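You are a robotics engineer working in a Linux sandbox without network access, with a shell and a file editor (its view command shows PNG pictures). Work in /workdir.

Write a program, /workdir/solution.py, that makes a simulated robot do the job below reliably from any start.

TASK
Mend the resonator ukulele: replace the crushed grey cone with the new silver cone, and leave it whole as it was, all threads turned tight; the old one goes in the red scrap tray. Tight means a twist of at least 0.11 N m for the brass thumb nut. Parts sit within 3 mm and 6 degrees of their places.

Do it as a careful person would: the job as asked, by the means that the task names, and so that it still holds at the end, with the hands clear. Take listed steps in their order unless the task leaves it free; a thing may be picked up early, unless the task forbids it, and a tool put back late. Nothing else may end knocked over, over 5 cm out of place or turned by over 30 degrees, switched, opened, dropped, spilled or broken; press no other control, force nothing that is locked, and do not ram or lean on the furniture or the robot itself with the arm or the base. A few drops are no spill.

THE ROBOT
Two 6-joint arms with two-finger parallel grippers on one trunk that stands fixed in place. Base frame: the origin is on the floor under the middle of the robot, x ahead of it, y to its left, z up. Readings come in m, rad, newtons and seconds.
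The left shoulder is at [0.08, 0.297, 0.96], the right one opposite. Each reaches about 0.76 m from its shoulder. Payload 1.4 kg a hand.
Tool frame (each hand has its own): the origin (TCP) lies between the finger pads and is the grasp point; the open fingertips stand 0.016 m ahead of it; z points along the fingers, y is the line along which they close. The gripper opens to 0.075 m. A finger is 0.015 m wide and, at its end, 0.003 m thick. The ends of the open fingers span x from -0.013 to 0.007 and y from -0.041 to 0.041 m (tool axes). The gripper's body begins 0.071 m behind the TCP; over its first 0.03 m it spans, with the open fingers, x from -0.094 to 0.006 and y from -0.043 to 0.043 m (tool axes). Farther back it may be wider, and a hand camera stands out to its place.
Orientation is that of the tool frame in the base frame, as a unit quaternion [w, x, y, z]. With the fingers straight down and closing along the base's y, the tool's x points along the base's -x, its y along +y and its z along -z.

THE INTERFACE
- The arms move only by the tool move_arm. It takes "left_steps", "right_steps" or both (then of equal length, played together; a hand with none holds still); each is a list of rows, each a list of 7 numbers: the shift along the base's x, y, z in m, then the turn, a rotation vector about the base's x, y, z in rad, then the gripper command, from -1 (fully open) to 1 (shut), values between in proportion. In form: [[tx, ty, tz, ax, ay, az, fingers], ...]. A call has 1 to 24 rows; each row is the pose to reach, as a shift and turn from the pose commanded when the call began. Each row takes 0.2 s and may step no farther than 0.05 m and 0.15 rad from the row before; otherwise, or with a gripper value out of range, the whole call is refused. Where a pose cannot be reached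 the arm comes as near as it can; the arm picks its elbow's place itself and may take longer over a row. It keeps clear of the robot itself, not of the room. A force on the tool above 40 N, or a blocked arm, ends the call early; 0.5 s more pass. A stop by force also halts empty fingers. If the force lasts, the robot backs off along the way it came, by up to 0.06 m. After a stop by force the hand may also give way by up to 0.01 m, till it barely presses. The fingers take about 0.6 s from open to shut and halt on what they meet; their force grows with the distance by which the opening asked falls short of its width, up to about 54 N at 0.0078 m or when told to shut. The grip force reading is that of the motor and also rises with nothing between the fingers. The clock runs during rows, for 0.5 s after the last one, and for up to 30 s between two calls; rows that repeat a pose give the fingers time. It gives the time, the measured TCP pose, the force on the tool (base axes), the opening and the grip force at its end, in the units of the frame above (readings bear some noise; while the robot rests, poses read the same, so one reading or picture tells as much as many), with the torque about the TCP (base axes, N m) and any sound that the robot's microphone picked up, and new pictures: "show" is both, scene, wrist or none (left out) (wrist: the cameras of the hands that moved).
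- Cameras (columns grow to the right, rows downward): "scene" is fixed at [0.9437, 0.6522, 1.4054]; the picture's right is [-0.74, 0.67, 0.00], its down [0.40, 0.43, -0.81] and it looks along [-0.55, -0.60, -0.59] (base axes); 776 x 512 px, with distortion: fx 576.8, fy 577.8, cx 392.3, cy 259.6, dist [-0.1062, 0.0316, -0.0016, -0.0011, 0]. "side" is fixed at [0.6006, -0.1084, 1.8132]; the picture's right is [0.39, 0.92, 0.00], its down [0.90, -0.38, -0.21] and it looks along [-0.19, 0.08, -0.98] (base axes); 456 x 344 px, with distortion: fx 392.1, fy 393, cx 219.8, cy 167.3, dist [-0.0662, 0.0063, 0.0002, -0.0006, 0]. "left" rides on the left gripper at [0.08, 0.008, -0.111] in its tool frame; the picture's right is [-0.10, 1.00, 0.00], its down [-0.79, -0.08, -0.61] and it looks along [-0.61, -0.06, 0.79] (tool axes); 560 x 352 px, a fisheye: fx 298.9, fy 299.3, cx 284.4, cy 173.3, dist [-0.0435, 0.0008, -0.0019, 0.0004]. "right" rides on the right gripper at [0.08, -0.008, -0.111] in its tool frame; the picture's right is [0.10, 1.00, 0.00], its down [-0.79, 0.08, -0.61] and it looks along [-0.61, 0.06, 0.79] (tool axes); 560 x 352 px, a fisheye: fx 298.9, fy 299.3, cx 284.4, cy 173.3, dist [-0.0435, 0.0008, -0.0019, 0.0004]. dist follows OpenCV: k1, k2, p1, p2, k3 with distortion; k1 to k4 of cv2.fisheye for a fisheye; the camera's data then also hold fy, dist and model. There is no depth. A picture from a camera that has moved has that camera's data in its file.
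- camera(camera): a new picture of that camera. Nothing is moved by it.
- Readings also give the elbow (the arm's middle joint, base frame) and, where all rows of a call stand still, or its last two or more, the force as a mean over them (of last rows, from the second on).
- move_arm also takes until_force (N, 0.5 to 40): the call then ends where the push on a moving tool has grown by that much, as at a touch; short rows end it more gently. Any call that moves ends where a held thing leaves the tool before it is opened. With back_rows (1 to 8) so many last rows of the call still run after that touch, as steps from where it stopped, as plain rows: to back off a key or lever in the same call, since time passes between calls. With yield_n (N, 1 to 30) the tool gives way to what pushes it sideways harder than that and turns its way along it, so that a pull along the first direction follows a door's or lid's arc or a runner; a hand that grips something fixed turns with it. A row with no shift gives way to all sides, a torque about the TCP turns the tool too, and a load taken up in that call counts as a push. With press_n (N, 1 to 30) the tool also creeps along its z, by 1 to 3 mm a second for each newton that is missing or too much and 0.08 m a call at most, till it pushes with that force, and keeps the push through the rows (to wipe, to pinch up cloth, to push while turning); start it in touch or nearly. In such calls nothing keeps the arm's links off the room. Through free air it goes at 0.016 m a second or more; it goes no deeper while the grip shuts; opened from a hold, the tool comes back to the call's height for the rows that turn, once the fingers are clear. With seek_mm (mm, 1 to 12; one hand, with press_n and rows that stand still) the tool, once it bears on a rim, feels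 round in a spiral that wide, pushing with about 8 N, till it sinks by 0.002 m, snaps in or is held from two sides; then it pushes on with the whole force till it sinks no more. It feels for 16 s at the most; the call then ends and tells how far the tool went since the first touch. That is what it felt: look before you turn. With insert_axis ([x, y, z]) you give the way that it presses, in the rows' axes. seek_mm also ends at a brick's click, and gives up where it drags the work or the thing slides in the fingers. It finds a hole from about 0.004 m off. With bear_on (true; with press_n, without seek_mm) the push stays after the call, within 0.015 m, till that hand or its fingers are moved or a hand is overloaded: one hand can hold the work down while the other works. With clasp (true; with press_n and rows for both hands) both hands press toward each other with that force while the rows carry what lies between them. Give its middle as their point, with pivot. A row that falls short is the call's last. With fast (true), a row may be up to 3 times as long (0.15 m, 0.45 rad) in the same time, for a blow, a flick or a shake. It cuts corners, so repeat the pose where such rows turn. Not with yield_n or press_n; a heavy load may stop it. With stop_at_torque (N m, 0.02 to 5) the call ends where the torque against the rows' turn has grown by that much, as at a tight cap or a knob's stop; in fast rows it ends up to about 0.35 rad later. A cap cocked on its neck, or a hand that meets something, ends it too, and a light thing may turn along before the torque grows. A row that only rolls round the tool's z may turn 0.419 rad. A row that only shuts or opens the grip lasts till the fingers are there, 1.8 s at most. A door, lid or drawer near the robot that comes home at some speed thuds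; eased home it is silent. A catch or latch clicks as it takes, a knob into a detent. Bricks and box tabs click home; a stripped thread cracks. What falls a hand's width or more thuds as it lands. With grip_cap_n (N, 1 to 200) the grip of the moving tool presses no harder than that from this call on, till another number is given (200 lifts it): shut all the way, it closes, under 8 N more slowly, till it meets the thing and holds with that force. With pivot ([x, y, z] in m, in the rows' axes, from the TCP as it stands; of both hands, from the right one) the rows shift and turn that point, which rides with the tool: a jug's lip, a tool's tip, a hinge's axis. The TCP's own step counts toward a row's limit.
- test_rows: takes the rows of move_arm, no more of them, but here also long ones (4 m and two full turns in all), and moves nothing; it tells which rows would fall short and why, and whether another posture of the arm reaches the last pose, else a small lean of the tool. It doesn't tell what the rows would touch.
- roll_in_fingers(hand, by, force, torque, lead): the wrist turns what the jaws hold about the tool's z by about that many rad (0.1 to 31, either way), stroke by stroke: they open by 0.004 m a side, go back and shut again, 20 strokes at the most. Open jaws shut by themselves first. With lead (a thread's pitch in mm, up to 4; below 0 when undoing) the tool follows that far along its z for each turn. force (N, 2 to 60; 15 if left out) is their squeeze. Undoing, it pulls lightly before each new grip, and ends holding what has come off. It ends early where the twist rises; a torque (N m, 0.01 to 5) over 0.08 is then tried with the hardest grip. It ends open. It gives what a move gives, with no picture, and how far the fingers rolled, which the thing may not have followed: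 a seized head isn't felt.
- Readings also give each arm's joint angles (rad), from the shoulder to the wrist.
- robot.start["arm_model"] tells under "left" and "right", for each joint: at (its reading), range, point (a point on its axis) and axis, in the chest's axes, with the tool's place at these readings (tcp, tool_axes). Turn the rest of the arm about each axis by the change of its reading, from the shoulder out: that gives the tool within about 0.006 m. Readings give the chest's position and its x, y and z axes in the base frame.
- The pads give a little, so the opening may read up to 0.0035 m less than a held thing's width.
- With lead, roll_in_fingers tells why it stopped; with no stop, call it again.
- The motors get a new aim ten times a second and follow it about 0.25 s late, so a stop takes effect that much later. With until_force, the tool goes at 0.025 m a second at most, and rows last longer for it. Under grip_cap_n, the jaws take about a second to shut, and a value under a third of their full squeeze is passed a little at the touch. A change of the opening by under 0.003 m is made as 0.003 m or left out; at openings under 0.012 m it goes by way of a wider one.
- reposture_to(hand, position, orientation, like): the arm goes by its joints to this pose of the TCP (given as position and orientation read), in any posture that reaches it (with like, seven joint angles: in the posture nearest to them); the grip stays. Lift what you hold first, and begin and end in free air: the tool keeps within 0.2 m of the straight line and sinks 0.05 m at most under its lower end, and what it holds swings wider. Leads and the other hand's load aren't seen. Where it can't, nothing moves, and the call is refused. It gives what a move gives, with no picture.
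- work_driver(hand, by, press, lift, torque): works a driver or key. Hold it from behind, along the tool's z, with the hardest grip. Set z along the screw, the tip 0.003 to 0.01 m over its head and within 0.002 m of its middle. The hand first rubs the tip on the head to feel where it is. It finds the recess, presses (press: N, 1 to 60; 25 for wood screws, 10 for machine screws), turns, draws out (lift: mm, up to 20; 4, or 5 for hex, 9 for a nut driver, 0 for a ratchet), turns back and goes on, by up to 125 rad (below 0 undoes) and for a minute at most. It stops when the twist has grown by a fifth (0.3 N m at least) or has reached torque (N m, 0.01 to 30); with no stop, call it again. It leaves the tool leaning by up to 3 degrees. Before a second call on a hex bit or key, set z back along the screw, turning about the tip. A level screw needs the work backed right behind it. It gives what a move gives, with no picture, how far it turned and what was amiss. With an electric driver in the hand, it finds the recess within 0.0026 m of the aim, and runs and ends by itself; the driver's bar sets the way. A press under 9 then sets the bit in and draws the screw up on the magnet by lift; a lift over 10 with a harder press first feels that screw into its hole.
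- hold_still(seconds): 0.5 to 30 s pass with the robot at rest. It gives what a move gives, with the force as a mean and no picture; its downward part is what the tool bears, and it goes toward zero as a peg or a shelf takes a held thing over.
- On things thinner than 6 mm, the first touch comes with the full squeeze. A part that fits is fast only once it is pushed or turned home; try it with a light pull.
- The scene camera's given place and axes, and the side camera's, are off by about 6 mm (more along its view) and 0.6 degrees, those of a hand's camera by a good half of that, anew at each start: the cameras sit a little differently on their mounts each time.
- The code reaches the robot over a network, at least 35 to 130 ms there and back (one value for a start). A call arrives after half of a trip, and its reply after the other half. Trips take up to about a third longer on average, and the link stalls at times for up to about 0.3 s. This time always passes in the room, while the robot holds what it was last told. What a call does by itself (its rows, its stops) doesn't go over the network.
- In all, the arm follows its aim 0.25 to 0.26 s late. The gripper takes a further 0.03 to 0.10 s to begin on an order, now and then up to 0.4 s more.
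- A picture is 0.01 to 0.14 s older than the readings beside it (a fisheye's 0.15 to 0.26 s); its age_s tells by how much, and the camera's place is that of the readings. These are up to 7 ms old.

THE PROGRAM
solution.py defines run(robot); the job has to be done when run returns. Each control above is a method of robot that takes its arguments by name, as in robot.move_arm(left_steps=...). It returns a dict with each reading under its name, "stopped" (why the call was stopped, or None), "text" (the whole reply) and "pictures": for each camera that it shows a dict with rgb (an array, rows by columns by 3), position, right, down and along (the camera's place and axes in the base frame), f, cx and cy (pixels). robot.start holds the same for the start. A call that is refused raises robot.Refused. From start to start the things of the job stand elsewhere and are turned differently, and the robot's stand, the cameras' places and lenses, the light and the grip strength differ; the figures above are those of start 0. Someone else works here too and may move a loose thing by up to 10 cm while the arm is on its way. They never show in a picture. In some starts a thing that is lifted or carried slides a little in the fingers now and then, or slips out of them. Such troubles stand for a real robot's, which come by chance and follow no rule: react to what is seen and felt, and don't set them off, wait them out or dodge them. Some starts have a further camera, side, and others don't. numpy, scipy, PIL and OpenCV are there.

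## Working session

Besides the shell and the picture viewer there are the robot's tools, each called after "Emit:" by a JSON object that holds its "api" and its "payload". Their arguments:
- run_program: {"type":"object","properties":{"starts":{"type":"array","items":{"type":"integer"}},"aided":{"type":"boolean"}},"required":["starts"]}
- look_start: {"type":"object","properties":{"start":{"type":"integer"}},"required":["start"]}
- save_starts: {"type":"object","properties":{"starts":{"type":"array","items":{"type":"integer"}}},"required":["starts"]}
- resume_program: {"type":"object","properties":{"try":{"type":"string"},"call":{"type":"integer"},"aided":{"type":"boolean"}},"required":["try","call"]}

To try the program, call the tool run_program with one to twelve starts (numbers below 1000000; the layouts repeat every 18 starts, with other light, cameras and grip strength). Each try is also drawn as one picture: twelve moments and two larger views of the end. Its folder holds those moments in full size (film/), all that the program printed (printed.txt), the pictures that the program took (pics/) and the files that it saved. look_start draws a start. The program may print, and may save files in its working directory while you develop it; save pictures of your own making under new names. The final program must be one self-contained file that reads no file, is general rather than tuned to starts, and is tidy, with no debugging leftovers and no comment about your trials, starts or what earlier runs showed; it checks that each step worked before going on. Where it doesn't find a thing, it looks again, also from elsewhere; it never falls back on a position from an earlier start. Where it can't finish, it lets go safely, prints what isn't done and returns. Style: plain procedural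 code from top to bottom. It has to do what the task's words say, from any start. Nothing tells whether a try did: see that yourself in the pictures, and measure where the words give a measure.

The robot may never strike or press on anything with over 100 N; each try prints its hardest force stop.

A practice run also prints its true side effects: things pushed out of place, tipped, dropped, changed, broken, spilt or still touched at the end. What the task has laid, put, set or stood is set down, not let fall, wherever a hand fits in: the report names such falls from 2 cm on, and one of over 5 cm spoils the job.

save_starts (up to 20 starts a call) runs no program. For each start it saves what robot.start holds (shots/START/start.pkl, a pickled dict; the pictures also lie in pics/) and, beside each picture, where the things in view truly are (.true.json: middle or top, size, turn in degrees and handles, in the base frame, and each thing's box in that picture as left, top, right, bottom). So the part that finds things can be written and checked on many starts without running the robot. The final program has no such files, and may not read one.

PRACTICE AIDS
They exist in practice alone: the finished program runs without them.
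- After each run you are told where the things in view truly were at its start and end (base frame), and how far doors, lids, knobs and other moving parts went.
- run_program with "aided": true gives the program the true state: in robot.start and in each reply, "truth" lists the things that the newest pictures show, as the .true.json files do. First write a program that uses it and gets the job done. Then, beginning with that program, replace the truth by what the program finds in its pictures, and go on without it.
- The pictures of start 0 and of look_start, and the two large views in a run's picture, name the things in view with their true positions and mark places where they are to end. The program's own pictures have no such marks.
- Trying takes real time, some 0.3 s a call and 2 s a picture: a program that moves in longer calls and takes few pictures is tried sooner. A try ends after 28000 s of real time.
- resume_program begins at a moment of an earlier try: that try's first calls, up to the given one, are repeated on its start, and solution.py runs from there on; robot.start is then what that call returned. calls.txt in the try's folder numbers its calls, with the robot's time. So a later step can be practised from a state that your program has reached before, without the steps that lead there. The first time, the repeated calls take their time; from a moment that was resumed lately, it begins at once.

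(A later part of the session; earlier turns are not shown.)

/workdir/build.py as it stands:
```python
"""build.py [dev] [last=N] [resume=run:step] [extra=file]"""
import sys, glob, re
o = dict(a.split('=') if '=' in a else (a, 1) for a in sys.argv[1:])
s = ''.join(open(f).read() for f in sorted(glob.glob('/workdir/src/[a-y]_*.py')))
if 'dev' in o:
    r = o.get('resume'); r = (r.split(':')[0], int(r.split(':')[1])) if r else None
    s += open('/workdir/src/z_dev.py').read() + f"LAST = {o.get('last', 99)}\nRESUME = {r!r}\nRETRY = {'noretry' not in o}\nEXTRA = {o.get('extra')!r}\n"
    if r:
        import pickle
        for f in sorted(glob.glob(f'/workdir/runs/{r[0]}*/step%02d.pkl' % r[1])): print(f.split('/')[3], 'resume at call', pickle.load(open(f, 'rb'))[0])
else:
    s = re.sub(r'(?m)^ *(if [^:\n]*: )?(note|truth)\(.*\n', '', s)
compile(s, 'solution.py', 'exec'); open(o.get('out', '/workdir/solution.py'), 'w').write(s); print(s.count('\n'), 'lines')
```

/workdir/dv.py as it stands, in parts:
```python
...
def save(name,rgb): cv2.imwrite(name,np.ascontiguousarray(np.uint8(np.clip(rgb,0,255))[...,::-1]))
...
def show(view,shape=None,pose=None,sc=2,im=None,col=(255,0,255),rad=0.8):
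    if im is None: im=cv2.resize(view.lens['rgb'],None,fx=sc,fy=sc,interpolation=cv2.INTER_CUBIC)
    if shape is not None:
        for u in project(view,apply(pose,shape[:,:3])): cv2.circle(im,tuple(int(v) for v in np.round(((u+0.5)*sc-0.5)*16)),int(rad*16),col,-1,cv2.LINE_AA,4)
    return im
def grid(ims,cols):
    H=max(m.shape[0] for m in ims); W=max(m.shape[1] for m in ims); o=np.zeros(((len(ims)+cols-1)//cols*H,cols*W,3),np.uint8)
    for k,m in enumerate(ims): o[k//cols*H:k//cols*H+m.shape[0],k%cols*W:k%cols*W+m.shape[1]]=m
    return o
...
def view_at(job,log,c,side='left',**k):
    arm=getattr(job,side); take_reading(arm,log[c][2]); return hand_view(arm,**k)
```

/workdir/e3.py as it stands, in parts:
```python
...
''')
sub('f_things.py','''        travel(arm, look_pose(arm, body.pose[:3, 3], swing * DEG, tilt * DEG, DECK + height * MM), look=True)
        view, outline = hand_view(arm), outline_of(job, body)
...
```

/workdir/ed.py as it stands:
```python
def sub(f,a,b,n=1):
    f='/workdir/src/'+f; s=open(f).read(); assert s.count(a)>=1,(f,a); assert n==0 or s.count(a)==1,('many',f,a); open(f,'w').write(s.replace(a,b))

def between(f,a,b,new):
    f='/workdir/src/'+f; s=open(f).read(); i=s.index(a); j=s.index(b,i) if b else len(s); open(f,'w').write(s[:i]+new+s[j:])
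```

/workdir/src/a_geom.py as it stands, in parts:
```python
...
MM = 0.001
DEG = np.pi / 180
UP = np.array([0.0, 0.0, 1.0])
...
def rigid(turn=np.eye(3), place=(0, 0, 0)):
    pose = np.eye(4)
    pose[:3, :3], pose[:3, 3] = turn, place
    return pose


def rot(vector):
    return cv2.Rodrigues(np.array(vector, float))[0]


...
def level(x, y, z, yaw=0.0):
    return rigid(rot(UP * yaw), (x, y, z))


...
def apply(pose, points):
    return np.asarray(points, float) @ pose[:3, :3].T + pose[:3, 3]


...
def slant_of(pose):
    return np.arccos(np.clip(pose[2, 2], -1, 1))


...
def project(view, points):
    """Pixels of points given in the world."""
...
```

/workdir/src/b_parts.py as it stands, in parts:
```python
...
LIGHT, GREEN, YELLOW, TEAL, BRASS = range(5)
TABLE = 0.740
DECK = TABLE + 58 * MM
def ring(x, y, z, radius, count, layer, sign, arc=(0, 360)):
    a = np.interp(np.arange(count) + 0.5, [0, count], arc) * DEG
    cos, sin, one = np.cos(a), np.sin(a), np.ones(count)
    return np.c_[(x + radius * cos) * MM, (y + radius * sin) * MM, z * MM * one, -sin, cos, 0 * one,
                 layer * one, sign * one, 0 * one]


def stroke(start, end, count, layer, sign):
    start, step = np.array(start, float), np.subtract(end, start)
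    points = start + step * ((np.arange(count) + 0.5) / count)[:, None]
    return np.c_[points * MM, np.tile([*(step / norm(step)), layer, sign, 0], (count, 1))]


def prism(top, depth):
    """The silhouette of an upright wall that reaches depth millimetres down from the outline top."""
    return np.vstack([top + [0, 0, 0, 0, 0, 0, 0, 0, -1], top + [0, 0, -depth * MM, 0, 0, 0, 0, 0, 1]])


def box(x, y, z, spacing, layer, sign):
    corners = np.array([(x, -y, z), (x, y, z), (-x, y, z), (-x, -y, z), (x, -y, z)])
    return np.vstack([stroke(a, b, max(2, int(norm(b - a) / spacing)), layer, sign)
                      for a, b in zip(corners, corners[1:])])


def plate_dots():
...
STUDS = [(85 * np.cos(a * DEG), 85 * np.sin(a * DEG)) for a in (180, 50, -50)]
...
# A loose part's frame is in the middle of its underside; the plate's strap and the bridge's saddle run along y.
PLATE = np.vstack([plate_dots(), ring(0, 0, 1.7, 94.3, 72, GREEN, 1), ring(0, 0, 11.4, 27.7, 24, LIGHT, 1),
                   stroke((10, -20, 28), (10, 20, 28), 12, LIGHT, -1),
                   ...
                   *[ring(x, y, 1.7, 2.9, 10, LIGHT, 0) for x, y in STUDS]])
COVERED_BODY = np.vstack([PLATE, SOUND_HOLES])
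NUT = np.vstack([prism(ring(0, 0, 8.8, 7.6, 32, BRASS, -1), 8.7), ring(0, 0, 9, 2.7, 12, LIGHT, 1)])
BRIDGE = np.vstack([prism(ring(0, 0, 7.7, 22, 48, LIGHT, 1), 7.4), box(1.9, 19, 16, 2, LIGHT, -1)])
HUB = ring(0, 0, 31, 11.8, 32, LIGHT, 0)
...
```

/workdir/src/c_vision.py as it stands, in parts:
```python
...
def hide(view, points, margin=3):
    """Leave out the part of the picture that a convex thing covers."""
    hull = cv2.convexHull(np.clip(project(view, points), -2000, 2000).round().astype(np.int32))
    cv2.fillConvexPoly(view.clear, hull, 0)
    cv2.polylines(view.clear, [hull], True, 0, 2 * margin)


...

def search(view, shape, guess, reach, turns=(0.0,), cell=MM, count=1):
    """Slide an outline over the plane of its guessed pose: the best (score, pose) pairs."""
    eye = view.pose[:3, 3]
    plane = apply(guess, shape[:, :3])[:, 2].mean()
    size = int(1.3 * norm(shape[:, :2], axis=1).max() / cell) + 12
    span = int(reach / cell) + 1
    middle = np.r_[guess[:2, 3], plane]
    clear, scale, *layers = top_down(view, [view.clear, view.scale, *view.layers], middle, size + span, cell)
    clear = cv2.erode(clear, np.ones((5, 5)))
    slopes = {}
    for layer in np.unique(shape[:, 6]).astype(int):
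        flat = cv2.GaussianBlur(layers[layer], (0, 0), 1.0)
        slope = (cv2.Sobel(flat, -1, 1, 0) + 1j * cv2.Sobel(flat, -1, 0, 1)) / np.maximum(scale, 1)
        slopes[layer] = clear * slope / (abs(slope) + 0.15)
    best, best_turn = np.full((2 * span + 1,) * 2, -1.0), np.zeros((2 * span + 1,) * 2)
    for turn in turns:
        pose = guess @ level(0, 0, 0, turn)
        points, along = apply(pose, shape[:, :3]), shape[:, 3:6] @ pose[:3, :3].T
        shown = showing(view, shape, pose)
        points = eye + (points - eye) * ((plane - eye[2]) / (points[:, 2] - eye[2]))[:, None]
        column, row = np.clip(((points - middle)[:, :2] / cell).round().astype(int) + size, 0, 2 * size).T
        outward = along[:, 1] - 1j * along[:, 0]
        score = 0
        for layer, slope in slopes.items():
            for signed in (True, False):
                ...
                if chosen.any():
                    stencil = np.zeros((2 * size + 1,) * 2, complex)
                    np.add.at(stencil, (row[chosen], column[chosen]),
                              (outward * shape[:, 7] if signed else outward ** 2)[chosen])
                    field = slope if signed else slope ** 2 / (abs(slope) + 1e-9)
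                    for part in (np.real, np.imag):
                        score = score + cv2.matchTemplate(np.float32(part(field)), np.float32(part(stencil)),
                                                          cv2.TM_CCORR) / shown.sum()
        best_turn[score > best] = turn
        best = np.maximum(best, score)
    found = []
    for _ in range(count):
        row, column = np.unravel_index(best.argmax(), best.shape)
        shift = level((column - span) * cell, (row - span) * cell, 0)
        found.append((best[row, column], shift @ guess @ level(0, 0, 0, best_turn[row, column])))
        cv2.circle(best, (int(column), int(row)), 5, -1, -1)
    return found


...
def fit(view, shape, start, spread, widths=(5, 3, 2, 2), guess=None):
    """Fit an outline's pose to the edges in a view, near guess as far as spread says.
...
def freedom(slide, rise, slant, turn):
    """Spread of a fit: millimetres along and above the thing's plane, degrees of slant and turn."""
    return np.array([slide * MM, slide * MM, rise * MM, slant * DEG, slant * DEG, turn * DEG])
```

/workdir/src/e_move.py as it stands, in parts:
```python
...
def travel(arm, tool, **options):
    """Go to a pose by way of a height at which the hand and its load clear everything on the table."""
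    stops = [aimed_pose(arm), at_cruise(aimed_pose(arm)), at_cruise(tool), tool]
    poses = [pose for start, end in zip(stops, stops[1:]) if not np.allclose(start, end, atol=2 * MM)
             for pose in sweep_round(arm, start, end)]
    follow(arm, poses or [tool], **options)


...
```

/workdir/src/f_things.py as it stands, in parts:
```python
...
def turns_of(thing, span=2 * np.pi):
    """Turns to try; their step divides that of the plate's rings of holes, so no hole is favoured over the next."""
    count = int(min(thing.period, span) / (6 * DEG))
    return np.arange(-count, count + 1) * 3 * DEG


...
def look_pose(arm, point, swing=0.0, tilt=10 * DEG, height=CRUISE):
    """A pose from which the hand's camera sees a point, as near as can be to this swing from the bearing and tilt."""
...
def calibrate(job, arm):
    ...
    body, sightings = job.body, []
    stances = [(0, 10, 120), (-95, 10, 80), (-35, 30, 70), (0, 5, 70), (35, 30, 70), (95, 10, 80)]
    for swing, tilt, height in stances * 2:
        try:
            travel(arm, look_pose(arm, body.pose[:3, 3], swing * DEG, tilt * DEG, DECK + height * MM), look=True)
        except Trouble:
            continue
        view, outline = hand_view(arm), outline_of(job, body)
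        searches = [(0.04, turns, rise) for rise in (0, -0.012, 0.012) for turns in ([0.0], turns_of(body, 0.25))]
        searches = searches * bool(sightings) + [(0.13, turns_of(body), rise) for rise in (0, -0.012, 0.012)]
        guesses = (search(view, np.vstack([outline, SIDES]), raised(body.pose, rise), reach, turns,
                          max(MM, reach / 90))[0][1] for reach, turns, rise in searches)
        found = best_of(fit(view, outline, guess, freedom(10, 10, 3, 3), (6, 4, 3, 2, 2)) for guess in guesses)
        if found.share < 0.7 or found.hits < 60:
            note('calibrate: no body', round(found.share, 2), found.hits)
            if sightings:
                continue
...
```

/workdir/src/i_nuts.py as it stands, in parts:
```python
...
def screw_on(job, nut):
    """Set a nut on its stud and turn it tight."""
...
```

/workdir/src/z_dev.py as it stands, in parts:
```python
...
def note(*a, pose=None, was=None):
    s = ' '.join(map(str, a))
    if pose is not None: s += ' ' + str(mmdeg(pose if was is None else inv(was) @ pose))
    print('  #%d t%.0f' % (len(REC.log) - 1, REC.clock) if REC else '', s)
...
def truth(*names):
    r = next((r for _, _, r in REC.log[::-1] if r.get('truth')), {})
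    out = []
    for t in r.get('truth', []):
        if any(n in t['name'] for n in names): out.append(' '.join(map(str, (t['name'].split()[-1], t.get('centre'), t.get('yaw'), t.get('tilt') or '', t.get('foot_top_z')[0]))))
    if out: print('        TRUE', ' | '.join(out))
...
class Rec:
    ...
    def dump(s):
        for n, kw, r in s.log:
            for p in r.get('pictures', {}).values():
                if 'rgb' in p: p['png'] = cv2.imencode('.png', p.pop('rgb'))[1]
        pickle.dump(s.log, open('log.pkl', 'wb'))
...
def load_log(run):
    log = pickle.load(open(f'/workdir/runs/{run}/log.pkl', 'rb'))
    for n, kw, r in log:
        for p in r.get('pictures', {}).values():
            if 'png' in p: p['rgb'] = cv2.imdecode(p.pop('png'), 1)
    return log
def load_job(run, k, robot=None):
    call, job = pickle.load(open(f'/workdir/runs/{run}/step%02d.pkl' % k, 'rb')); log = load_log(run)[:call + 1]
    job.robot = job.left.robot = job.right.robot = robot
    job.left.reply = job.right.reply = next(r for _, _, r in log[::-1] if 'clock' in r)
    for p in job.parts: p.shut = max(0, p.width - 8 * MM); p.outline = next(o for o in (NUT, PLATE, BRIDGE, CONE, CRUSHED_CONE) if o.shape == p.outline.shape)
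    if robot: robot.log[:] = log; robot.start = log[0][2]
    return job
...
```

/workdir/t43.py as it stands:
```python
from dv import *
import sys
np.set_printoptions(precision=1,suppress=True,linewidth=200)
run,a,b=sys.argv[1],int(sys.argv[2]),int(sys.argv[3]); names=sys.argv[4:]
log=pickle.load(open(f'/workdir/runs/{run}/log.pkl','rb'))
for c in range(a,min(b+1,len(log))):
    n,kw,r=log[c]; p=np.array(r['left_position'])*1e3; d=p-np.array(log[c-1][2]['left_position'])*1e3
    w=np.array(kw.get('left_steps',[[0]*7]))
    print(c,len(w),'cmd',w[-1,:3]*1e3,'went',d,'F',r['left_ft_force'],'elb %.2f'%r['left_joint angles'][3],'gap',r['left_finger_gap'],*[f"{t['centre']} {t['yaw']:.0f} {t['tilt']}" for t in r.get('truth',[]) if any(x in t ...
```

```bash
cd /workdir; for s in 0 2 3 5 6 8 9 11 14 17; do echo "== $s"; grep -E "SNAP|DROPPED" runs/036_start$s/notes.txt | sed -E 's/^ *#[0-9]+ t[0-9]+ //; s/DROPPED [a-z ]*\[ *([-0-9.]+) +([-0-9.]+) +([-0-9.]+).*/z\3/; s/from \[[^]]*\]//; s/SNAP //' | paste - - | cut -c1-150; done
```

```text
== 0
z841.9	thumb nut [51, 52, 53]  ([0.438, 0.311, 0.744], 0, [0.74, 0.749]) r 136
z867.5	thumb nut [95, 96, 97]  ([0.592, 0.118, 0.747], 90, [0.737, 0.758]) r 111
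z868.4	thumb nut [127, 128, 129]  ([0.417, 0.129, 0.744], 0, [0.74, 0.749]) r 116
z821.4	bridge [152, 153, 154]  ([-0.094, 0.264, 0.02], 90, [-0.008, 0.049]) r 610
z815.2	crushed cone [176, 177, 178]  ([0.512, 0.204, 0.792], 0, [0.774, 0.811]) r 9
z845.3	new cone [201, 202, 203]  ([0.52, 0.397, 0.758], 0, [0.74, 0.777]) r 191
z850.9	cover plate [215, 216, 217]  ([0.373, 0.001, 0.755], 0, [0.74, 0.769]) r 244
== 2
z786.3	thumb nut [51, 52, 53]  ([0.382, 0.244, 0.744], 0, [0.74, 0.749]) r 141
z819.2	thumb nut [91, 92, 93]  ([0.436, 0.048, 0.81], 0, [0.805, 0.814]) r 81
z865.7	thumb nut [123, 124, 125]  ([0.34, 0.102, 0.832], 0, [0.827, 0.836]) r 35
z859.	bridge [148, 149, 150]  ([0.39, 0.159, 0.789], 17, [0.773, 0.806]) r 58
z848.1	crushed cone [165, 166, 167]  ([0.314, -0.213, 0.762], 0, [0.744, 0.781]) r 320
z849.5	new cone [179, 180, 181]  ([0.348, 0.277, 0.787], 23, [0.731, 0.842]) r 178
z850.	cover plate [193, 194, 195]  ([0.481, 0.209, 0.789], 22, [0.725, 0.854]) r 151
== 3
z816.1	thumb nut [58, 59, 60]  ([0.438, 0.229, 0.81], 0, [0.805, 0.814]) r 82
z865.4	thumb nut [91, 92, 93]  ([0.523, 0.101, 0.81], 0, [0.805, 0.814]) r 91
z864.8	thumb nut [123, 124, 125]  ([0.394, 0.082, 0.81], 0, [0.805, 0.814]) r 79
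z857.3	bridge [148, 149, 150]  ([0.388, 0.14, 0.789], 172, [0.777, 0.801]) r 47
z819.6	crushed cone [171, 172, 173]  ([0.442, 0.147, 0.792], 0, [0.774, 0.811]) r 12
z847.	new cone [185, 186, 187]  ([0.308, 0.376, 0.758], 0, [0.74, 0.777]) r 266
z851.3	cover plate [199, 200, 201]  ([0.581, 0.292, 0.755], 0, [0.74, 0.769]) r 190
== 5
z870.8	thumb nut [51, 52, 53]  ([0.556, 0.194, 0.805], 180, [0.8, 0.809]) r 90
z817.5	thumb nut [89, 90, 91]  ([0.527, 0.051, 0.81], 0, [0.805, 0.814]) r 90
z815.8	thumb nut [128, 129, 130]  ([0.415, 0.117, 0.81], 0, [0.805, 0.814]) r 74
z856.2	bridge [153, 154, 155]  ([0.499, 0.131, 0.813], 0, [0.805, 0.821]) r 11
== 6
z785.7	thumb nut [51, 52, 53]  ([0.372, 0.234, 0.744], 0, [0.74, 0.749]) r 143
z866.1	thumb nut [83, 84, 85]  ([0.486, 0.096, 0.808], 90, [0.797, 0.818]) r 82
z868.5	thumb nut [115, 116, 117]  ([0.324, 0.061, 0.805], 0, [0.8, 0.809]) r 86
z818.4	bridge [139, 140, 141]  ([0.403, 0.099, 0.813], 0, [0.805, 0.821]) r 3
== 8
z870.5	thumb nut [51, 52, 53]  ([0.539, 0.234, 0.805], 180, [0.8, 0.809]) r 71
z818.5	thumb nut [82, 83, 84]  ([0.497, 0.097, 0.81], 0, [0.805, 0.814]) r 86
z868.	thumb nut [114, 115, 116]  ([0.343, 0.123, 0.747], 90, [0.737, 0.758]) r 156
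z821.	bridge [138, 139, 140]  ([0.475, 0.179, 0.813], 0, [0.805, 0.821]) r 13
z740.5	new cone [162, 163, 164]  ([0.369, 0.411, 0.759], 1, [0.74, 0.778]) r 256
z844.1	cover plate [176, 177, 178]  ([0.288, 0.236, 0.755], 0, [0.74, 0.77]) r 206
== 9
z867.4	thumb nut [52, 53, 54]  ([0.388, 0.223, 0.744], 0, [0.74, 0.749]) r 108
z869.2	thumb nut [87, 88, 89]  ([0.545, 0.129, 0.81], 0, [0.805, 0.814]) r 89
z868.1	thumb nut [120, 121, 122]  ([0.333, -0.101, 0.747], 90, [0.737, 0.758]) r 265
z857.4	bridge [145, 146, 147]  ([0.458, 0.136, 0.813], 0, [0.805, 0.821]) r 6
z843.9	crushed cone [169, 170, 171]  ([0.47, 0.089, 0.821], 14, [0.781, 0.862]) r 47
z846.4	new cone [193, 194, 195]  ([0.464, 0.292, 0.79], 27, [0.735, 0.845]) r 156
z847.8	cover plate [207, 208, 209]  ([0.628, 0.249, 0.755], 0, [0.74, 0.77]) r 193
== 11
z867.4	thumb nut [52, 53, 54]  ([0.266, 0.274, 0.747], 90, [0.737, 0.758]) r 225
z868.8	thumb nut [85, 86, 87]  ([0.563, -0.139, 0.744], 0, [0.74, 0.749]) r 302
z868.2	thumb nut [118, 119, 120]  ([0.337, 0.11, 0.744], 0, [0.74, 0.749]) r 117
z822.	bridge [143, 144, 145]  ([0.321, 0.115, 0.754], 20, [0.737, 0.772]) r 133
z845.6	crushed cone [159, 160, 161]  ([0.457, 0.143, 0.792], 0, [0.774, 0.811]) r 7
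z847.8	new cone [183, 184, 185]  ([0.414, 0.302, 0.788], 25, [0.727, 0.849]) r 163
== 14
z864.4	thumb nut [52, 53, 54]  ([0.482, 0.25, 0.81], 0, [0.805, 0.814]) r 84
z865.3	thumb nut [92, 93, 94]  ([0.423, 0.079, 0.802], 180, [0.798, 0.807]) r 108
z867.	thumb nut [125, 126, 127]  ([0.414, 0.112, 0.81], 0, [0.805, 0.814]) r 89
z859.6	bridge [150, 151, 152]  ([0.479, 0.165, 0.813], 0, [0.805, 0.821]) r 7
z815.9	crushed cone [174, 175, 176]  ([0.48, 0.165, 0.792], 0, [0.774, 0.811]) r 6
z851.4	new cone [199, 200, 201]  ([0.492, 0.21, 0.827], 8, [0.794, 0.86]) r 46
z849.9	cover plate [213, 214, 215]  ([0.34, -0.043, 0.755], 0, [0.74, 0.77]) r 254
== 17
z840.4	thumb nut [51, 52, 53]  ([0.339, 0.428, 0.747], 90, [0.737, 0.758]) r 284
z867.8	thumb nut [83, 84, 85]  ([0.444, 0.182, 0.81], 0, [0.805, 0.814]) r 77
z869.	thumb nut [116, 117, 118]  ([0.398, 0.013, 0.744], 0, [0.74, 0.749]) r 134
z859.	bridge [141, 142, 143]  ([0.377, 0.084, 0.789], 16, [0.774, 0.803]) r 62
z847.4	crushed cone [165, 166, 167]  ([0.523, -0.025, 0.795], 19, [0.746, 0.844]) r 221
z755.2	new cone [189, 190, 191]  ([0.238, 0.281, 0.758], 0, [0.74, 0.777]) r 198
z851.2	cover plate [203, 204, 205]  ([0.436, 0.28, 0.789], 22, [0.737, 0.84]) r 155
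```

```bash
cd /workdir; cat > t44.py <<'EOF'
from dv import *
cases=[(5,50,[51,52,53],[0.556,0.194,0.805]),(8,50,[51,52,53],[0.539,0.234,0.805]),(14,51,[92,93,94],[0.423,0.079,0.802]),(6,52,[115,116,117],[0.324,0.061,0.805]),(0,51,[95,96,97],[0.592,0.118,0.747]),(6,51,[83,84,85],[0.486,0.096,0.808]),(8,52,[114,115,116],[0.343,0.123,0.747]),(11,50,[52,53,54],[0.266,0.274,0.747])]
ims=[]
for s,k,cs,p in cases:
    run=f'036_start{s}'; job=load_job(run,k); log=load_log(run)
    tb=next(t for c in range(cs[0],0,-1) for t in log[c][2].get('truth',[]) if 'ukulele' in t['name'])
    yaw=tb['yaw']*DEG; off=job.body.pose[:2,3]-(np.array(tb['centre'][:2])-0.0372*np.array([np.cos(yaw),np.sin(yaw)]))
    for c in cs:
        v=view_at(job,log,c); u=project(v,np.array(p)+np.r_[off,0]).round().astype(int)
        im=np.pad(v.lens['rgb'],((60,60),(60,60),(0,0)))[u[1]+60-34:u[1]+60+34,u[0]+60-34:u[0]+60+34]
        ims.append(cv2.resize(im,None,fx=3,fy=3,interpolation=cv2.INTER_CUBIC) if im.size else np.zeros((204,204,3),np.uint8))
save('v/a.png',grid(ims,6))
EOF
python3 t44.py; ls runs/036_start5/*.pkl
```

```text
runs/036_start5/log.pkl
runs/036_start5/step00.pkl
runs/036_start5/step01.pkl
runs/036_start5/step50.pkl
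runs/036_start5/step51.pkl
runs/036_start5/step52.pkl
runs/036_start5/step53.pkl
```

View /workdir/v/a.png

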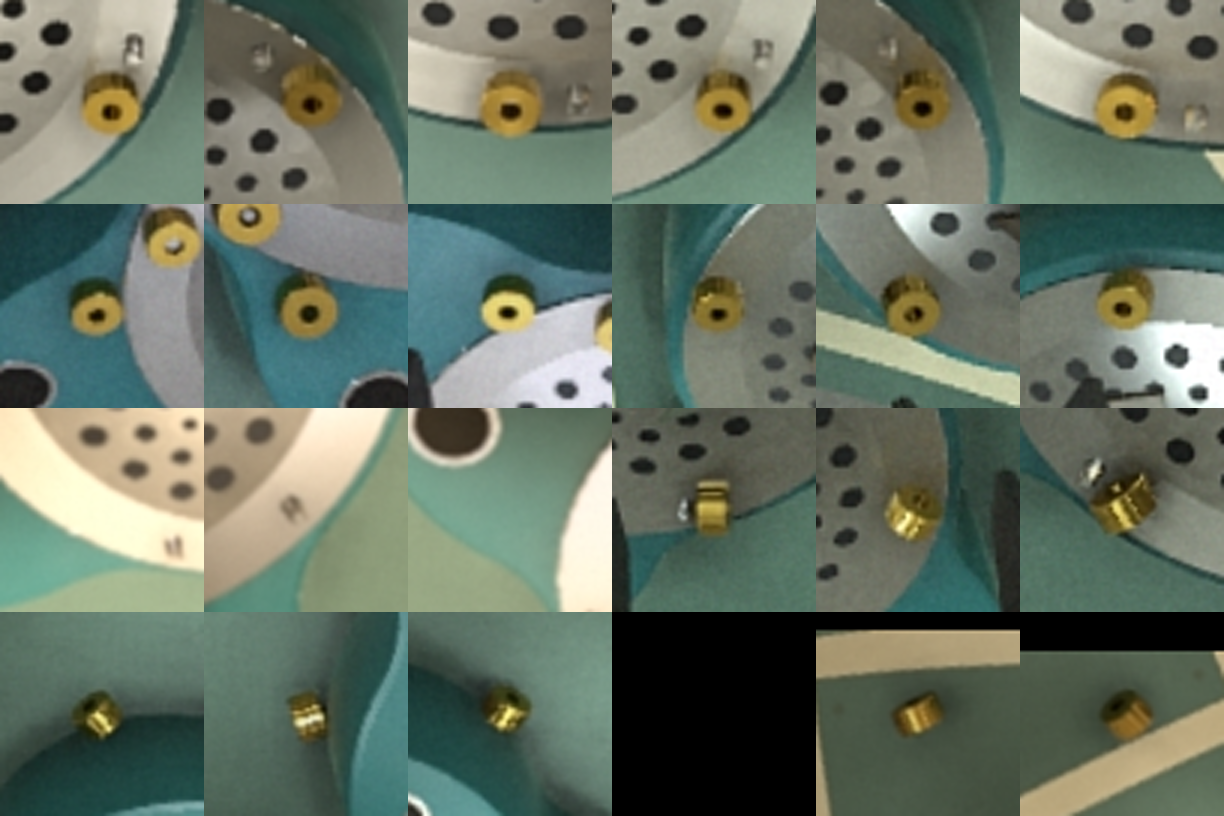

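```bash
cd /workdir; cat > x5.py <<'EOF'
arm, nut = job.left, job.nuts[0]
nut.pose = job.body.pose @ level(*apply(level(0,0,0,2*np.pi/3), [0.556-0.499, 0.194-0.131, 0.002]))
travel(arm, look_pose(arm, nut.pose[:3,3]), look=True); truth('nut')
screw_on(job, nut)
r = job.robot.camera(camera='scene'); note('END', [(t['centre'], t['tilt']) for t in r['truth'] if 'thumb nut' in t['name']])
EOF
python3 build.py dev last=0 noretry resume=036_start5:50 extra=x5.py
```

```text
036_start5 resume at call 53
1609 lines
```

Emit:
{"api": "resume_program", "payload": {"try": "036_start5", "call": 53, "aided": true}}

```text
start 5: the program ran to its end; ended at 438 s after 92 calls; force stops 0; side effects: ru cover is still touched; picture: runs/037_start5/film.png
truly, at the start (base frame, m): teal resonator ukulele body middle [0.48, 0.099, 0.774], turned -120.0 degrees; new silver cone middle [0.49, 0.363, 0.759], turned -90.0 degrees; round wooden bridge middle [0.499, 0.131, 0.813], turned -120.0 degrees; silver cover plate middle [0.499, 0.131, 0.813], turned -120.0 degrees; brass thumb nut middle [0.541, 0.205, 0.805], turned -120.0 degrees; brass thumb nut middle [0.527, 0.051, 0.805], turned -120.0 degrees; brass thumb nut middle [0.415, 0.117, 0.805], turned -120.0 degrees; crushed grey cone middle [0.499, 0.131, 0.792], turned -120.0 degrees; scrap top [0.44, -0.285, 0.744], turned -87.0 degrees; red scrap tray middle [0.44, -0.285, 0.754], turned -87.0 degrees; polishing cloth middle [0.644, 0.43, 0.76], its own corners [[0.653, 0.39, 0.741], [0.718, 0.45, 0.741], [0.666, 0.371, 0.765], [0.522, 0.464, 0.741]], 22% lying open; brass baseplate middle [0.6, -0.202, 0.747], turned -90.0 degrees
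truly, at the end (base frame, m): teal resonator ukulele body middle [0.48, 0.099, 0.774], turned -121.0 degrees; new silver cone middle [0.49, 0.363, 0.759], turned -90.0 degrees; round wooden bridge middle [0.499, 0.131, 0.813], turned -120.0 degrees; silver cover plate middle [0.499, 0.131, 0.813], turned -121.0 degrees; brass thumb nut middle [0.542, 0.204, 0.805], turned -143.0 degrees; brass thumb nut middle [0.528, 0.051, 0.805], turned -120.0 degrees; brass thumb nut middle [0.415, 0.117, 0.805], turned -120.0 degrees; crushed grey cone middle [0.499, 0.131, 0.792], turned -121.0 degrees; scrap top [0.44, -0.285, 0.744], turned -87.0 degrees; polishing cloth middle [0.644, 0.43, 0.76], its own corners [[0.653, 0.39, 0.741], [0.718, 0.45, 0.741], [0.666, 0.371, 0.765], [0.522, 0.464, 0.741]], 22% lying open; red scrap tray middle [0.44, -0.285, 0.754], turned -87.0 degrees; wax tin middle [0.84, 0.392, 0.76], turned -90.0 degrees; steel pole piece middle [0.584, -0.491, 0.759], turned -90.0 degrees; steel pole piece middle [0.584, -0.525, 0.759], turned -90.0 degrees; steel pole piece middle [0.584, -0.559, 0.759], turned -90.0 degrees; steel pole piece middle [0.584, -0.593, 0.759], turned -90.0 degrees
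END call 53 t 0 real 0
GAVE extra Trouble('a thumb nut does not turn tight')
```

```bash
cd /workdir; grep -vE "sight|held|REPLY" runs/037_start5/notes.txt | cut -c1-170; python3 t43.py 037_start5 62 92 "thumb nut" | cut -c1-150 | awk '{print}' | sed -E 's/\[0\.52[0-9], 0\.051.*//' 
```

```text
resumed from /workdir/runs/036_start5 0.0009403124237432866
END call 53 t 0 real 0
        TRUE nut [0.556, 0.194, 0.805] -56.0 180 0.8 | nut [0.527, 0.051, 0.805] -120.0  0.8 | nut [0.415, 0.117, 0.805] -120.0  0.8
  #54 t180 swing 10 -116 112
  #54 t180 grip left thumb nut swing 0 tilt 15 spare 1 [ 532.2  206.9  805.9    0.2    0.3 -120.6]
  #55 t182 grip left thumb nut swing 0 tilt 15 spare 1 [ 532.2  206.9  805.9    0.2    0.3 -120.6]
  #59 t187 shut thumb nut 0.0148 32.0 [ 0.1  0.2  1.3 -0.   0.1  0.2]
        TRUE nut [0.555, 0.194, 0.817] -56.0 180 0.813 | nut [0.527, 0.051, 0.805] -120.0  0.8 | nut [0.415, 0.117, 0.805] -120.0  0.8
  #64 t194 OFF [-0.5, 0.5, 0.0] [ 2.7 -0.2 10.  -0.2  0.2  0.1]
  #65 t196 OFF [-1.7, 0.8, 1.0] [ 3.4  0.9  6.7 -0.3  0.   0.1]
  #66 t197 OFF [-1.6, -0.6, -0.4] [ 3.4 -0.7  4.7 -0.5  0.   0.1]
  #67 t198 OFF [-2.5, 0.2, 3.6] [ 3.4 -0.4  3.  -0.2 -0.1  0.2]
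  #67 t198 OFF [-2.5, 0.2, 3.6] [ 3.4 -0.4  3.  -0.2 -0.1  0.2]
  #68 t204 OFF [0.5, 0.3, 7.1] [ 3.4 -0.5  3.  -0.4 -0.8  0.3]
  #69 t209 OFF [-0.4, 0.6, 1.7] [ 1.  -1.4  3.  -0.4 -0.7  0.3]
  #70 t214 OFF [0.5, 0.2, 1.5] [ 0.8 -1.5  3.1 -0.5 -0.9  0.3]
  #71 t220 OFF [-1.7, 1.1, 0.3] [ 0.   1.3  1.9 -0.6 -0.8  0.2]
  #72 t225 OFF [-1.3, 0.1, -0.3] [-0.6  0.4 -0.7 -0.3 -0.6  0.2]
  #73 t226 OFF [1.1, 0.4, -0.4] [-0.5  0.4 -1.5 -0.4 -0.6  0.3]
        TRUE nut [0.542, 0.204, 0.809] -54.0 179 0.804 | nut [0.527, 0.051, 0.805] -120.0  0.8 | nut [0.415, 0.117, 0.805] -120.0  0.8
  #85 t276 spun 10 0.0146 19.2 [1.8, -0.9, 0.0]
  #88 t286 tighten 3.1 False 0.0143 28.0
  #91 t295 tighten 3.1 False 0.0144 27.9
  #94 t305 tighten 3.1 False 0.0148 31.2
  #97 t314 tighten 3.1 False 0.0148 31.1
  #100 t324 tighten 3.1 False 0.0148 34.4
  #103 t328 nut height 0.84 37 1.6
        TRUE body [0.48, 0.099, 0.774] -120.0  0.74 | nut [0.542, 0.204, 0.805] 150.0 180 0.8 | nut [0.528, 0.051, 0.805] -120.0  0.8 | nut [0.415, 0.117, 0.805] -120.0  
  #108 t339 tighten 3.1 False 0.0148 33.5
  #111 t348 tighten 3.1 False 0.0146 31.4
  #114 t358 tighten 3.1 False 0.0144 31.3
  #117 t368 tighten 3.1 False 0.0139 32.8
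  #120 t377 tighten 3.1 False 0.0141 30.4
  #123 t381 nut height 0.82 36 2.0
        TRUE body [0.48, 0.099, 0.774] -120.0  0.74 | nut [0.543, 0.205, 0.805] -8.0 180 0.8 | nut [0.528, 0.051, 0.805] -120.0  0.8 | nut [0.415, 0.117, 0.805] -120.0  0
  #128 t393 tighten 3.1 False 0.0141 30.5
  #131 t402 tighten 3.1 False 0.0141 30.7
  #134 t412 tighten 3.1 False 0.0141 30.5
  #137 t422 tighten 3.1 False 0.0141 29.1
  #140 t432 tighten 3.1 False 0.0141 30.2
  #143 t435 nut height 0.86 38 0.9
        TRUE body [0.48, 0.099, 0.774] -121.0  0.74 | nut [0.542, 0.204, 0.805] -143.0 180 0.8 | nut [0.528, 0.051, 0.805] -120.0  0.8 | nut [0.415, 0.117, 0.805] -120.0 
  #145 t438 raised: a thumb nut does not turn tight
Traceback (most recent call last):
  File "solution.py", line 1600, in run
    if EXTRA: exec(open('/workdir/' + EXTRA).read(), {**globals(), 'job': job})
              ~~~~^^^^^^^^^^^^^^^^^^^^^^^^^^^^^^^^^^^^^^^^^^^^^^^^^^^^^^^^^^^^^
  File "<string>", line 4, in <module>
  File "solution.py", line 1358, in screw_on
    raise Trouble('a thumb nut does not turn tight')
<run_path>.Trouble: a thumb nut does not turn tight
GAVE extra Trouble('a thumb nut does not turn tight')
62 1 cmd [0.2 2.1 0.1] went [-0.2  2.1 -0.1] F [2.4, -0.5, 0.3] elb 1.13 gap 0.0148 [0.541, 0.204, 0.869] -55 179 
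63 4 cmd [  0.2  -0.  -47.2] went [  1.    0.9 -42.4] F [0.3, -1.0, 0.0] elb 1.25 gap 0.0148 [0.542, 0.204, 0.827] -55 178 
64 3 cmd [ 0.8  2.7 -7.2] went [ 1.3  2.5 -7.2] F [-0.5, 0.5, 0.0] elb 1.26 gap 0.0148 [0.543, 0.207, 0.82] -54 178 
65 3 cmd [-0.2  0.3 -3.1] went [-1.1  0.1 -3.2] F [-1.7, 0.8, 1.0] elb 1.27 gap 0.0148 [0.542, 0.208, 0.817] -54 178 
66 3 cmd [ 0.8 -0.6 -1.3] went [ 1.5 -0.3 -1.9] F [-1.6, -0.6, -0.4] elb 1.26 gap 0.0148 [0.544, 0.207, 0.815] -54 178 
67 3 cmd [-0.6 -0.2 -5.4] went [-0.5 -1.1 -2.5] F [-2.5, 0.2, 3.6] elb 1.26 gap 0.0148 [0.544, 0.207, 0.813] -54 179 
68 23 cmd [-0.8 -2.3  0.3] went [ 0.  -1.  -0.1] F [0.5, 0.3, 7.1] elb 1.26 gap 0.0148 [0.544, 0.207, 0.813] -54 179 
69 23 cmd [-0.9 -2.1  1.8] went [ 0.4 -2.5  0.3] F [-0.4, 0.6, 1.7] elb 1.25 gap 0.0148 [0.544, 0.205, 0.813] -54 178 
70 23 cmd [-1.2 -0.4 -0.3] went [0. 0. 0.] F [0.5, 0.2, 1.5] elb 1.26 gap 0.0148 [0.544, 0.205, 0.813] -54 178 
71 23 cmd [-1.2 -0.2 -0.4] went [-2.9  0.1 -0.7] F [-1.7, 1.1, 0.3] elb 1.28 gap 0.0148 [0.541, 0.204, 0.812] -54 179 
72 23 cmd [ 0.8 -0.1 -1.1] went [ 1.1 -1.  -2.4] F [-1.3, 0.1, -0.3] elb 1.27 gap 0.0148 [0.542, 0.204, 0.809] -54 179 
73 3 cmd [ 1.8 -0.1 -1.7] went [ 0.1  0.2 -0.9] F [1.1, 0.4, -0.4] elb 1.27 gap 0.0148 [0.542, 0.204, 0.809] -54 179 
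74 5 cmd [-0.8  3.4 -0.4] went [-0.6  4.3 -0.6] F [2.1, -0.9, -0.4] elb 1.20 gap 0.0148 [0.542, 0.204, 0.808] -111 179 
75 3 cmd [0. 0. 0.] went [-0.5 -1.1 -0.3] F [-1.1, -0.2, 0.4] elb 1.20 gap 0.023 [0.542, 0.204, 0.805] -111 180 
76 17 cmd [ 2.5  1.9 -2.4] went [ 3.3  2.4 -2.6] F [2.0, -0.7, 3.0] elb 1.04 gap 0.0143 [0.542, 0.204, 0.805] 32 180 
77 20 cmd [-0.  0.  0.] went [0.2 0.5 0. ] F [2.3, 1.2, 0.6] elb 1.04 gap 0.015 [0.542, 0.204, 0.805] -175 180 
78 20 cmd [ 0. -0.  0.] went [-0.5 -1.1  1.1] F [1.9, 0.5, 0.6] elb 1.04 gap 0.0143 [0.542, 0.204, 0.805] -14 180 
79 20 cmd [ 0. -0. -0.] went [ 0.1  1.  -0.7] F [-2.2, 1.7, 0.5] elb 1.04 gap 0.0148 [0.542, 0.204, 0.806] 133 180 
80 20 cmd [ 0.  0. -0.] went [ 0.  -0.2 -0.8] F [-2.2, 1.5, 0.5] elb 1.04 gap 0.0143 [0.542, 0.204, 0.805] -58 180 
81 20 cmd [0. 0. 0.] went [ 0.7  1.  -0.2] F [2.3, 0.1, 2.4] elb 1.04 gap 0.0146 [0.542, 0.204, 0.805] 84 180 
82 20 cmd [ 0. -0. -0.] went [0.2 0.  0.5] F [2.1, 0.4, 2.4] elb 1.04 gap 0.0143 [0.542, 0.204, 0.805] -106 180 
83 20 cmd [ 0.  0. -0.] went [-0.9 -1.  -0.4] F [-0.9, 0.8, -0.6] elb 1.04 gap 0.0143 [0.542, 0.204, 0.805] 34 180 
84 20 cmd [-0.  0.  0.] went [-0.4 -0.3 -0.4] F [-2.5, 0.8, 0.4] elb 1.04 gap 0.0143 [0.542, 0.204, 0.805] 169 180 
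85 20 cmd [ 0. -0. -0.] went [-0.4 -0.1  0.2] F [1.8, -0.9, 0.0] elb 1.04 gap 0.0146 [0.542, 0.204, 0.806] -50 180 
86 10 cmd [ 3.8 -3.2  1. ] went [ 4.6 -3.7  0.6] F [0.3, -0.5, 1.3] elb 1.05 gap 0.0226 [0.541, 0.204, 0.805] -49 180 
87 4 cmd [ 0. -0.  0.] went [-0.4  0.  -0.1] F [1.1, -0.8, 0.5] elb 1.05 gap 0.0143 [0.542, 0.204, 0.805] -50 180 
88 23 cmd [-5.5  1.6 -0.5] went [-5.2  2.2  0.8] F [-2.7, 0.4, 0.3] elb 1.04 gap 0.0143 [0.543, 0.205, 0.806] 132 180 
89 8 cmd [ 5.5 -1.6  0.5] went [ 5.1 -1.8  0.8] F [-2.4, 0.4, 0.5] elb 1.03 gap 0.0234 [0.542, 0.204, 0.805] 134 180 
90 4 cmd [ 0. -0.  0.] went [ 0.3 -0.5  0.1] F [-1.1, 1.3, -0.3] elb 1.03 gap 0.0146 [0.543, 0.204, 0.808] 133 180 
91 23 cmd [-5.5  1.6 -0.5] went [-6.2  1.7 -2.2] F [2.9, 0.2, 1.6] elb 1.05 gap 0.0144 [0.542, 0.205, 0.805] -44 180 
92 8 cmd [ 5.5 -1.6  0.5] went [ 5.9 -1.5  1.3] F [1.9, -0.4, -0.7] elb 1.05 gap 0.0224 [0.542, 0.205, 0.805] -44 180 
```

```bash
cd /workdir; cp -r src src_bak_037; python3 - <<'EOF'
from ed import *
sub('c_vision.py', 'def search(view, shape, guess, reach, turns=(0.0,), cell=MM, count=1):\n    """Slide an outline over the plane of its guessed pose: the best (score, pose) pairs."""',
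 'def search(view, shape, guess, reach, turns, cell=MM, count=1):\n    """Slide an outline over the plane of its guessed pose, with each of some turns: the best (score, pose) pairs."""')
sub('c_vision.py', "np.zeros((2 * span + 1,) * 2)\n    for turn in turns:\n        pose = guess @ level(0, 0, 0, turn)", "np.zeros((2 * span + 1,) * 2, int)\n    for k, turn in enumerate(turns):\n        pose = guess @ rigid(rot(turn))")
sub('c_vision.py', "best_turn[score > best] = turn", "best_turn[score > best] = k")
sub('c_vision.py', "shift @ guess @ level(0, 0, 0, best_turn[row, column])))", "shift @ guess @ rigid(rot(turns[best_turn[row, column]]))))")
sub('f_things.py', "    return np.arange(-count, count + 1) * 3 * DEG\n", '''    return np.outer(np.arange(-count, count + 1) * 3 * DEG, UP)


def slants_of(part):
    """Turns about level axes, as far as a fallen part may lean."""
    return [UP * 0] + [part.topple * k / 3 * np.array([np.cos(angle), np.sin(angle), 0])
                       for k in (1, 2, 3) for angle in np.arange(6 * k) * np.pi / (3 * k)]
''')
sub('f_things.py', "for turns in ([0.0], turns_of(body, 0.25))]", "for turns in ([UP * 0], turns_of(body, 0.25))]")
between('b_parts.py', "PLATE = np.vstack([plate_dots()", "COVERED_BODY =", '''PLATE_RIMS = np.vstack([ring(0, 0, 1.7, 94.3, 72, GREEN, 1), ring(0, 0, 11.4, 27.7, 24, LIGHT, 1)])
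PLATE = np.vstack([plate_dots(), PLATE_RIMS, stroke((10, -20, 28), (10, 20, 28), 12, LIGHT, -1),
                   stroke((-10, 20, 28), (-10, -20, 28), 12, LIGHT, -1),
                   *[ring(x, y, 1.7, 2.9, 10, LIGHT, 0) for x, y in STUDS]])
''')
sub('b_parts.py', "BRIDGE = np.vstack([prism(ring(0, 0, 7.7, 22, 48, LIGHT, 1), 7.4), box(1.9, 19, 16, 2, LIGHT, -1)])",
 "BRIDGE_DISC = prism(ring(0, 0, 7.7, 22, 48, LIGHT, 1), 7.4)\nBRIDGE = np.vstack([BRIDGE_DISC, box(1.9, 19, 16, 2, LIGHT, -1)])")
EOF
cat > t45.py <<'EOF'
from dv import *
import re, ast
from multiprocessing import Pool
exec(open('/workdir/anyp.py').read())
cases=[]
for s in (0,2,3,5,6,8,9,11,14,17):
    k=50
    for l in open(f'runs/036_start{s}/notes.txt'):
        m=re.search(r'SNAP (\D+) (\[.*?\]) from (\[.*?\]) (\(.*\)|None)',l)
        if m: cases.append((s,k,m[1],eval(m[2]),eval(m[3]),eval(m[4]))); k+=1
cases=[c for c in cases if any(w in c[2] for w in sys.argv[1:])]
def one(case):
    s,k,name,cs,p,t=case; run=f'036_start{s}'; job=load_job(run,k); log=load_log(run)
    part=job.nuts[k-50] if 'nut' in name else next(q for q in job.parts if q.name==name)
    prep(job)
    tb=next(t for c in range(cs[0],0,-1) for t in log[c][2].get('truth',[]) if 'ukulele' in t['name'])
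    yaw=tb['yaw']*DEG; off=job.body.pose[:2,3]-(np.array(tb['centre'][:2])-0.0372*np.array([np.cos(yaw),np.sin(yaw)]))
    part.pose=level(*p); out=f'{s:2} {k} {name[-6:]} tilt {t[1]:3} z {t[0][2]} d {norm(np.array(t[0][:2])-p[:2])*1e3:3.0f}:'; ims=[]; t0=time.time()
    for c in cs:
        v=view_at(job,log,c); f=any_pose(job,v,part)
        mid=apply(f.pose,UP*part.hull[1][0,2]/2+(UP*0.002 if 'cone' in name else 0)); e=(mid-np.array(t[0])-np.r_[off,0])*1e3
        out+=f' | {f.share:.2f} {f.hits:3} sl {slant_of(f.pose)/DEG:3.0f} e {e[0]:4.0f}{e[1]:4.0f}{e[2]:4.0f}'
        ims.append(show(v,part.outline,f.pose,sc=1,rad=0.6))
    return out+' %.0fs'%(time.time()-t0),ims
cv2.setNumThreads(1)
with Pool(8) as P: R=P.map(one,cases)
for o,_ in R: print(o)
pickle.dump([(c[:3],r[1]) for c,r in zip(cases,R)],open('v/ims.pkl','wb'))
EOF
cat > anyp.py <<'EOF'
def prep(job):
    for p in job.parts:
        p.rims={id(PLATE):PLATE_RIMS,id(BRIDGE):BRIDGE_DISC}.get(id(p.outline),p.outline); p.topple=(90 if p.outline is NUT else 45 if p.outline is BRIDGE else 30)*DEG
def any_pose(job, view, part):
    for twin in job.parts:
        if twin is not part and twin.width == part.width and twin.pose is not None:
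            hide(view, apply(twin.pose, np.vstack(twin.hull)))
    cell, fits = np.clip(part.radius / 20, MM, 3 * MM), []
    guesses = [search(view, part.rims, level(*part.pose[:2, 3], height), 0.13, slants_of(part), cell)[0]
               for height in np.arange(TABLE, DECK + 0.04, 0.012)]
    for _, guess in sorted(guesses, key=lambda pair: -pair[0])[:5]:
        guess = fit(view, part.rims, guess, freedom(5, 10, part.topple / DEG / 4, 0.01), (8, 5, 3, 2)).pose
        guess = search(view, part.outline, guess, 3 * MM, turns_of(part))[0][1]
        fits.append(fit(view, part.outline, guess, freedom(3, 5, 3, 3)))
    return max(fits, key=lambda found: found.hits)
EOF
nproc; export OMP_NUM_THREADS=1 OPENBLAS_NUM_THREADS=1; time python3 t45.py plate cone bridge
```

```text
2multiprocessing.pool.RemoteTraceback: 
"""
Traceback (most recent call last):
  File "/workdir/t45.py", line 20, in one
    v=view_at(job,log,c); f=any_pose(job,v,part)
  File "/workdir/dv.py", line 22, in view_at
    arm=getattr(job,side); take_reading(arm,log[c][2]); return hand_view(arm,**k)
                                                               ~~~~~~~~~^^^^^^^^^
  File "/workdir/src/d_arm.py", line 106, in hand_view
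    view = make_view(arm.reply['pictures'][arm.side], tool @ arm.mount)
                     ~~~~~~~~~~~~~~~~~~~~~^^^^^^^^^^
KeyError: 'left'
"""

The above exception was the direct cause of the following exception:

Traceback (most recent call last):
  File "/workdir/t45.py", line 26, in <module>
    with Pool(8) as P: R=P.map(one,cases)
                         ~~~~~^^^^^^^^^^^
KeyError: 'left'

real	2m52.170s
user	5m33.056s
sys	0m2.083s
```

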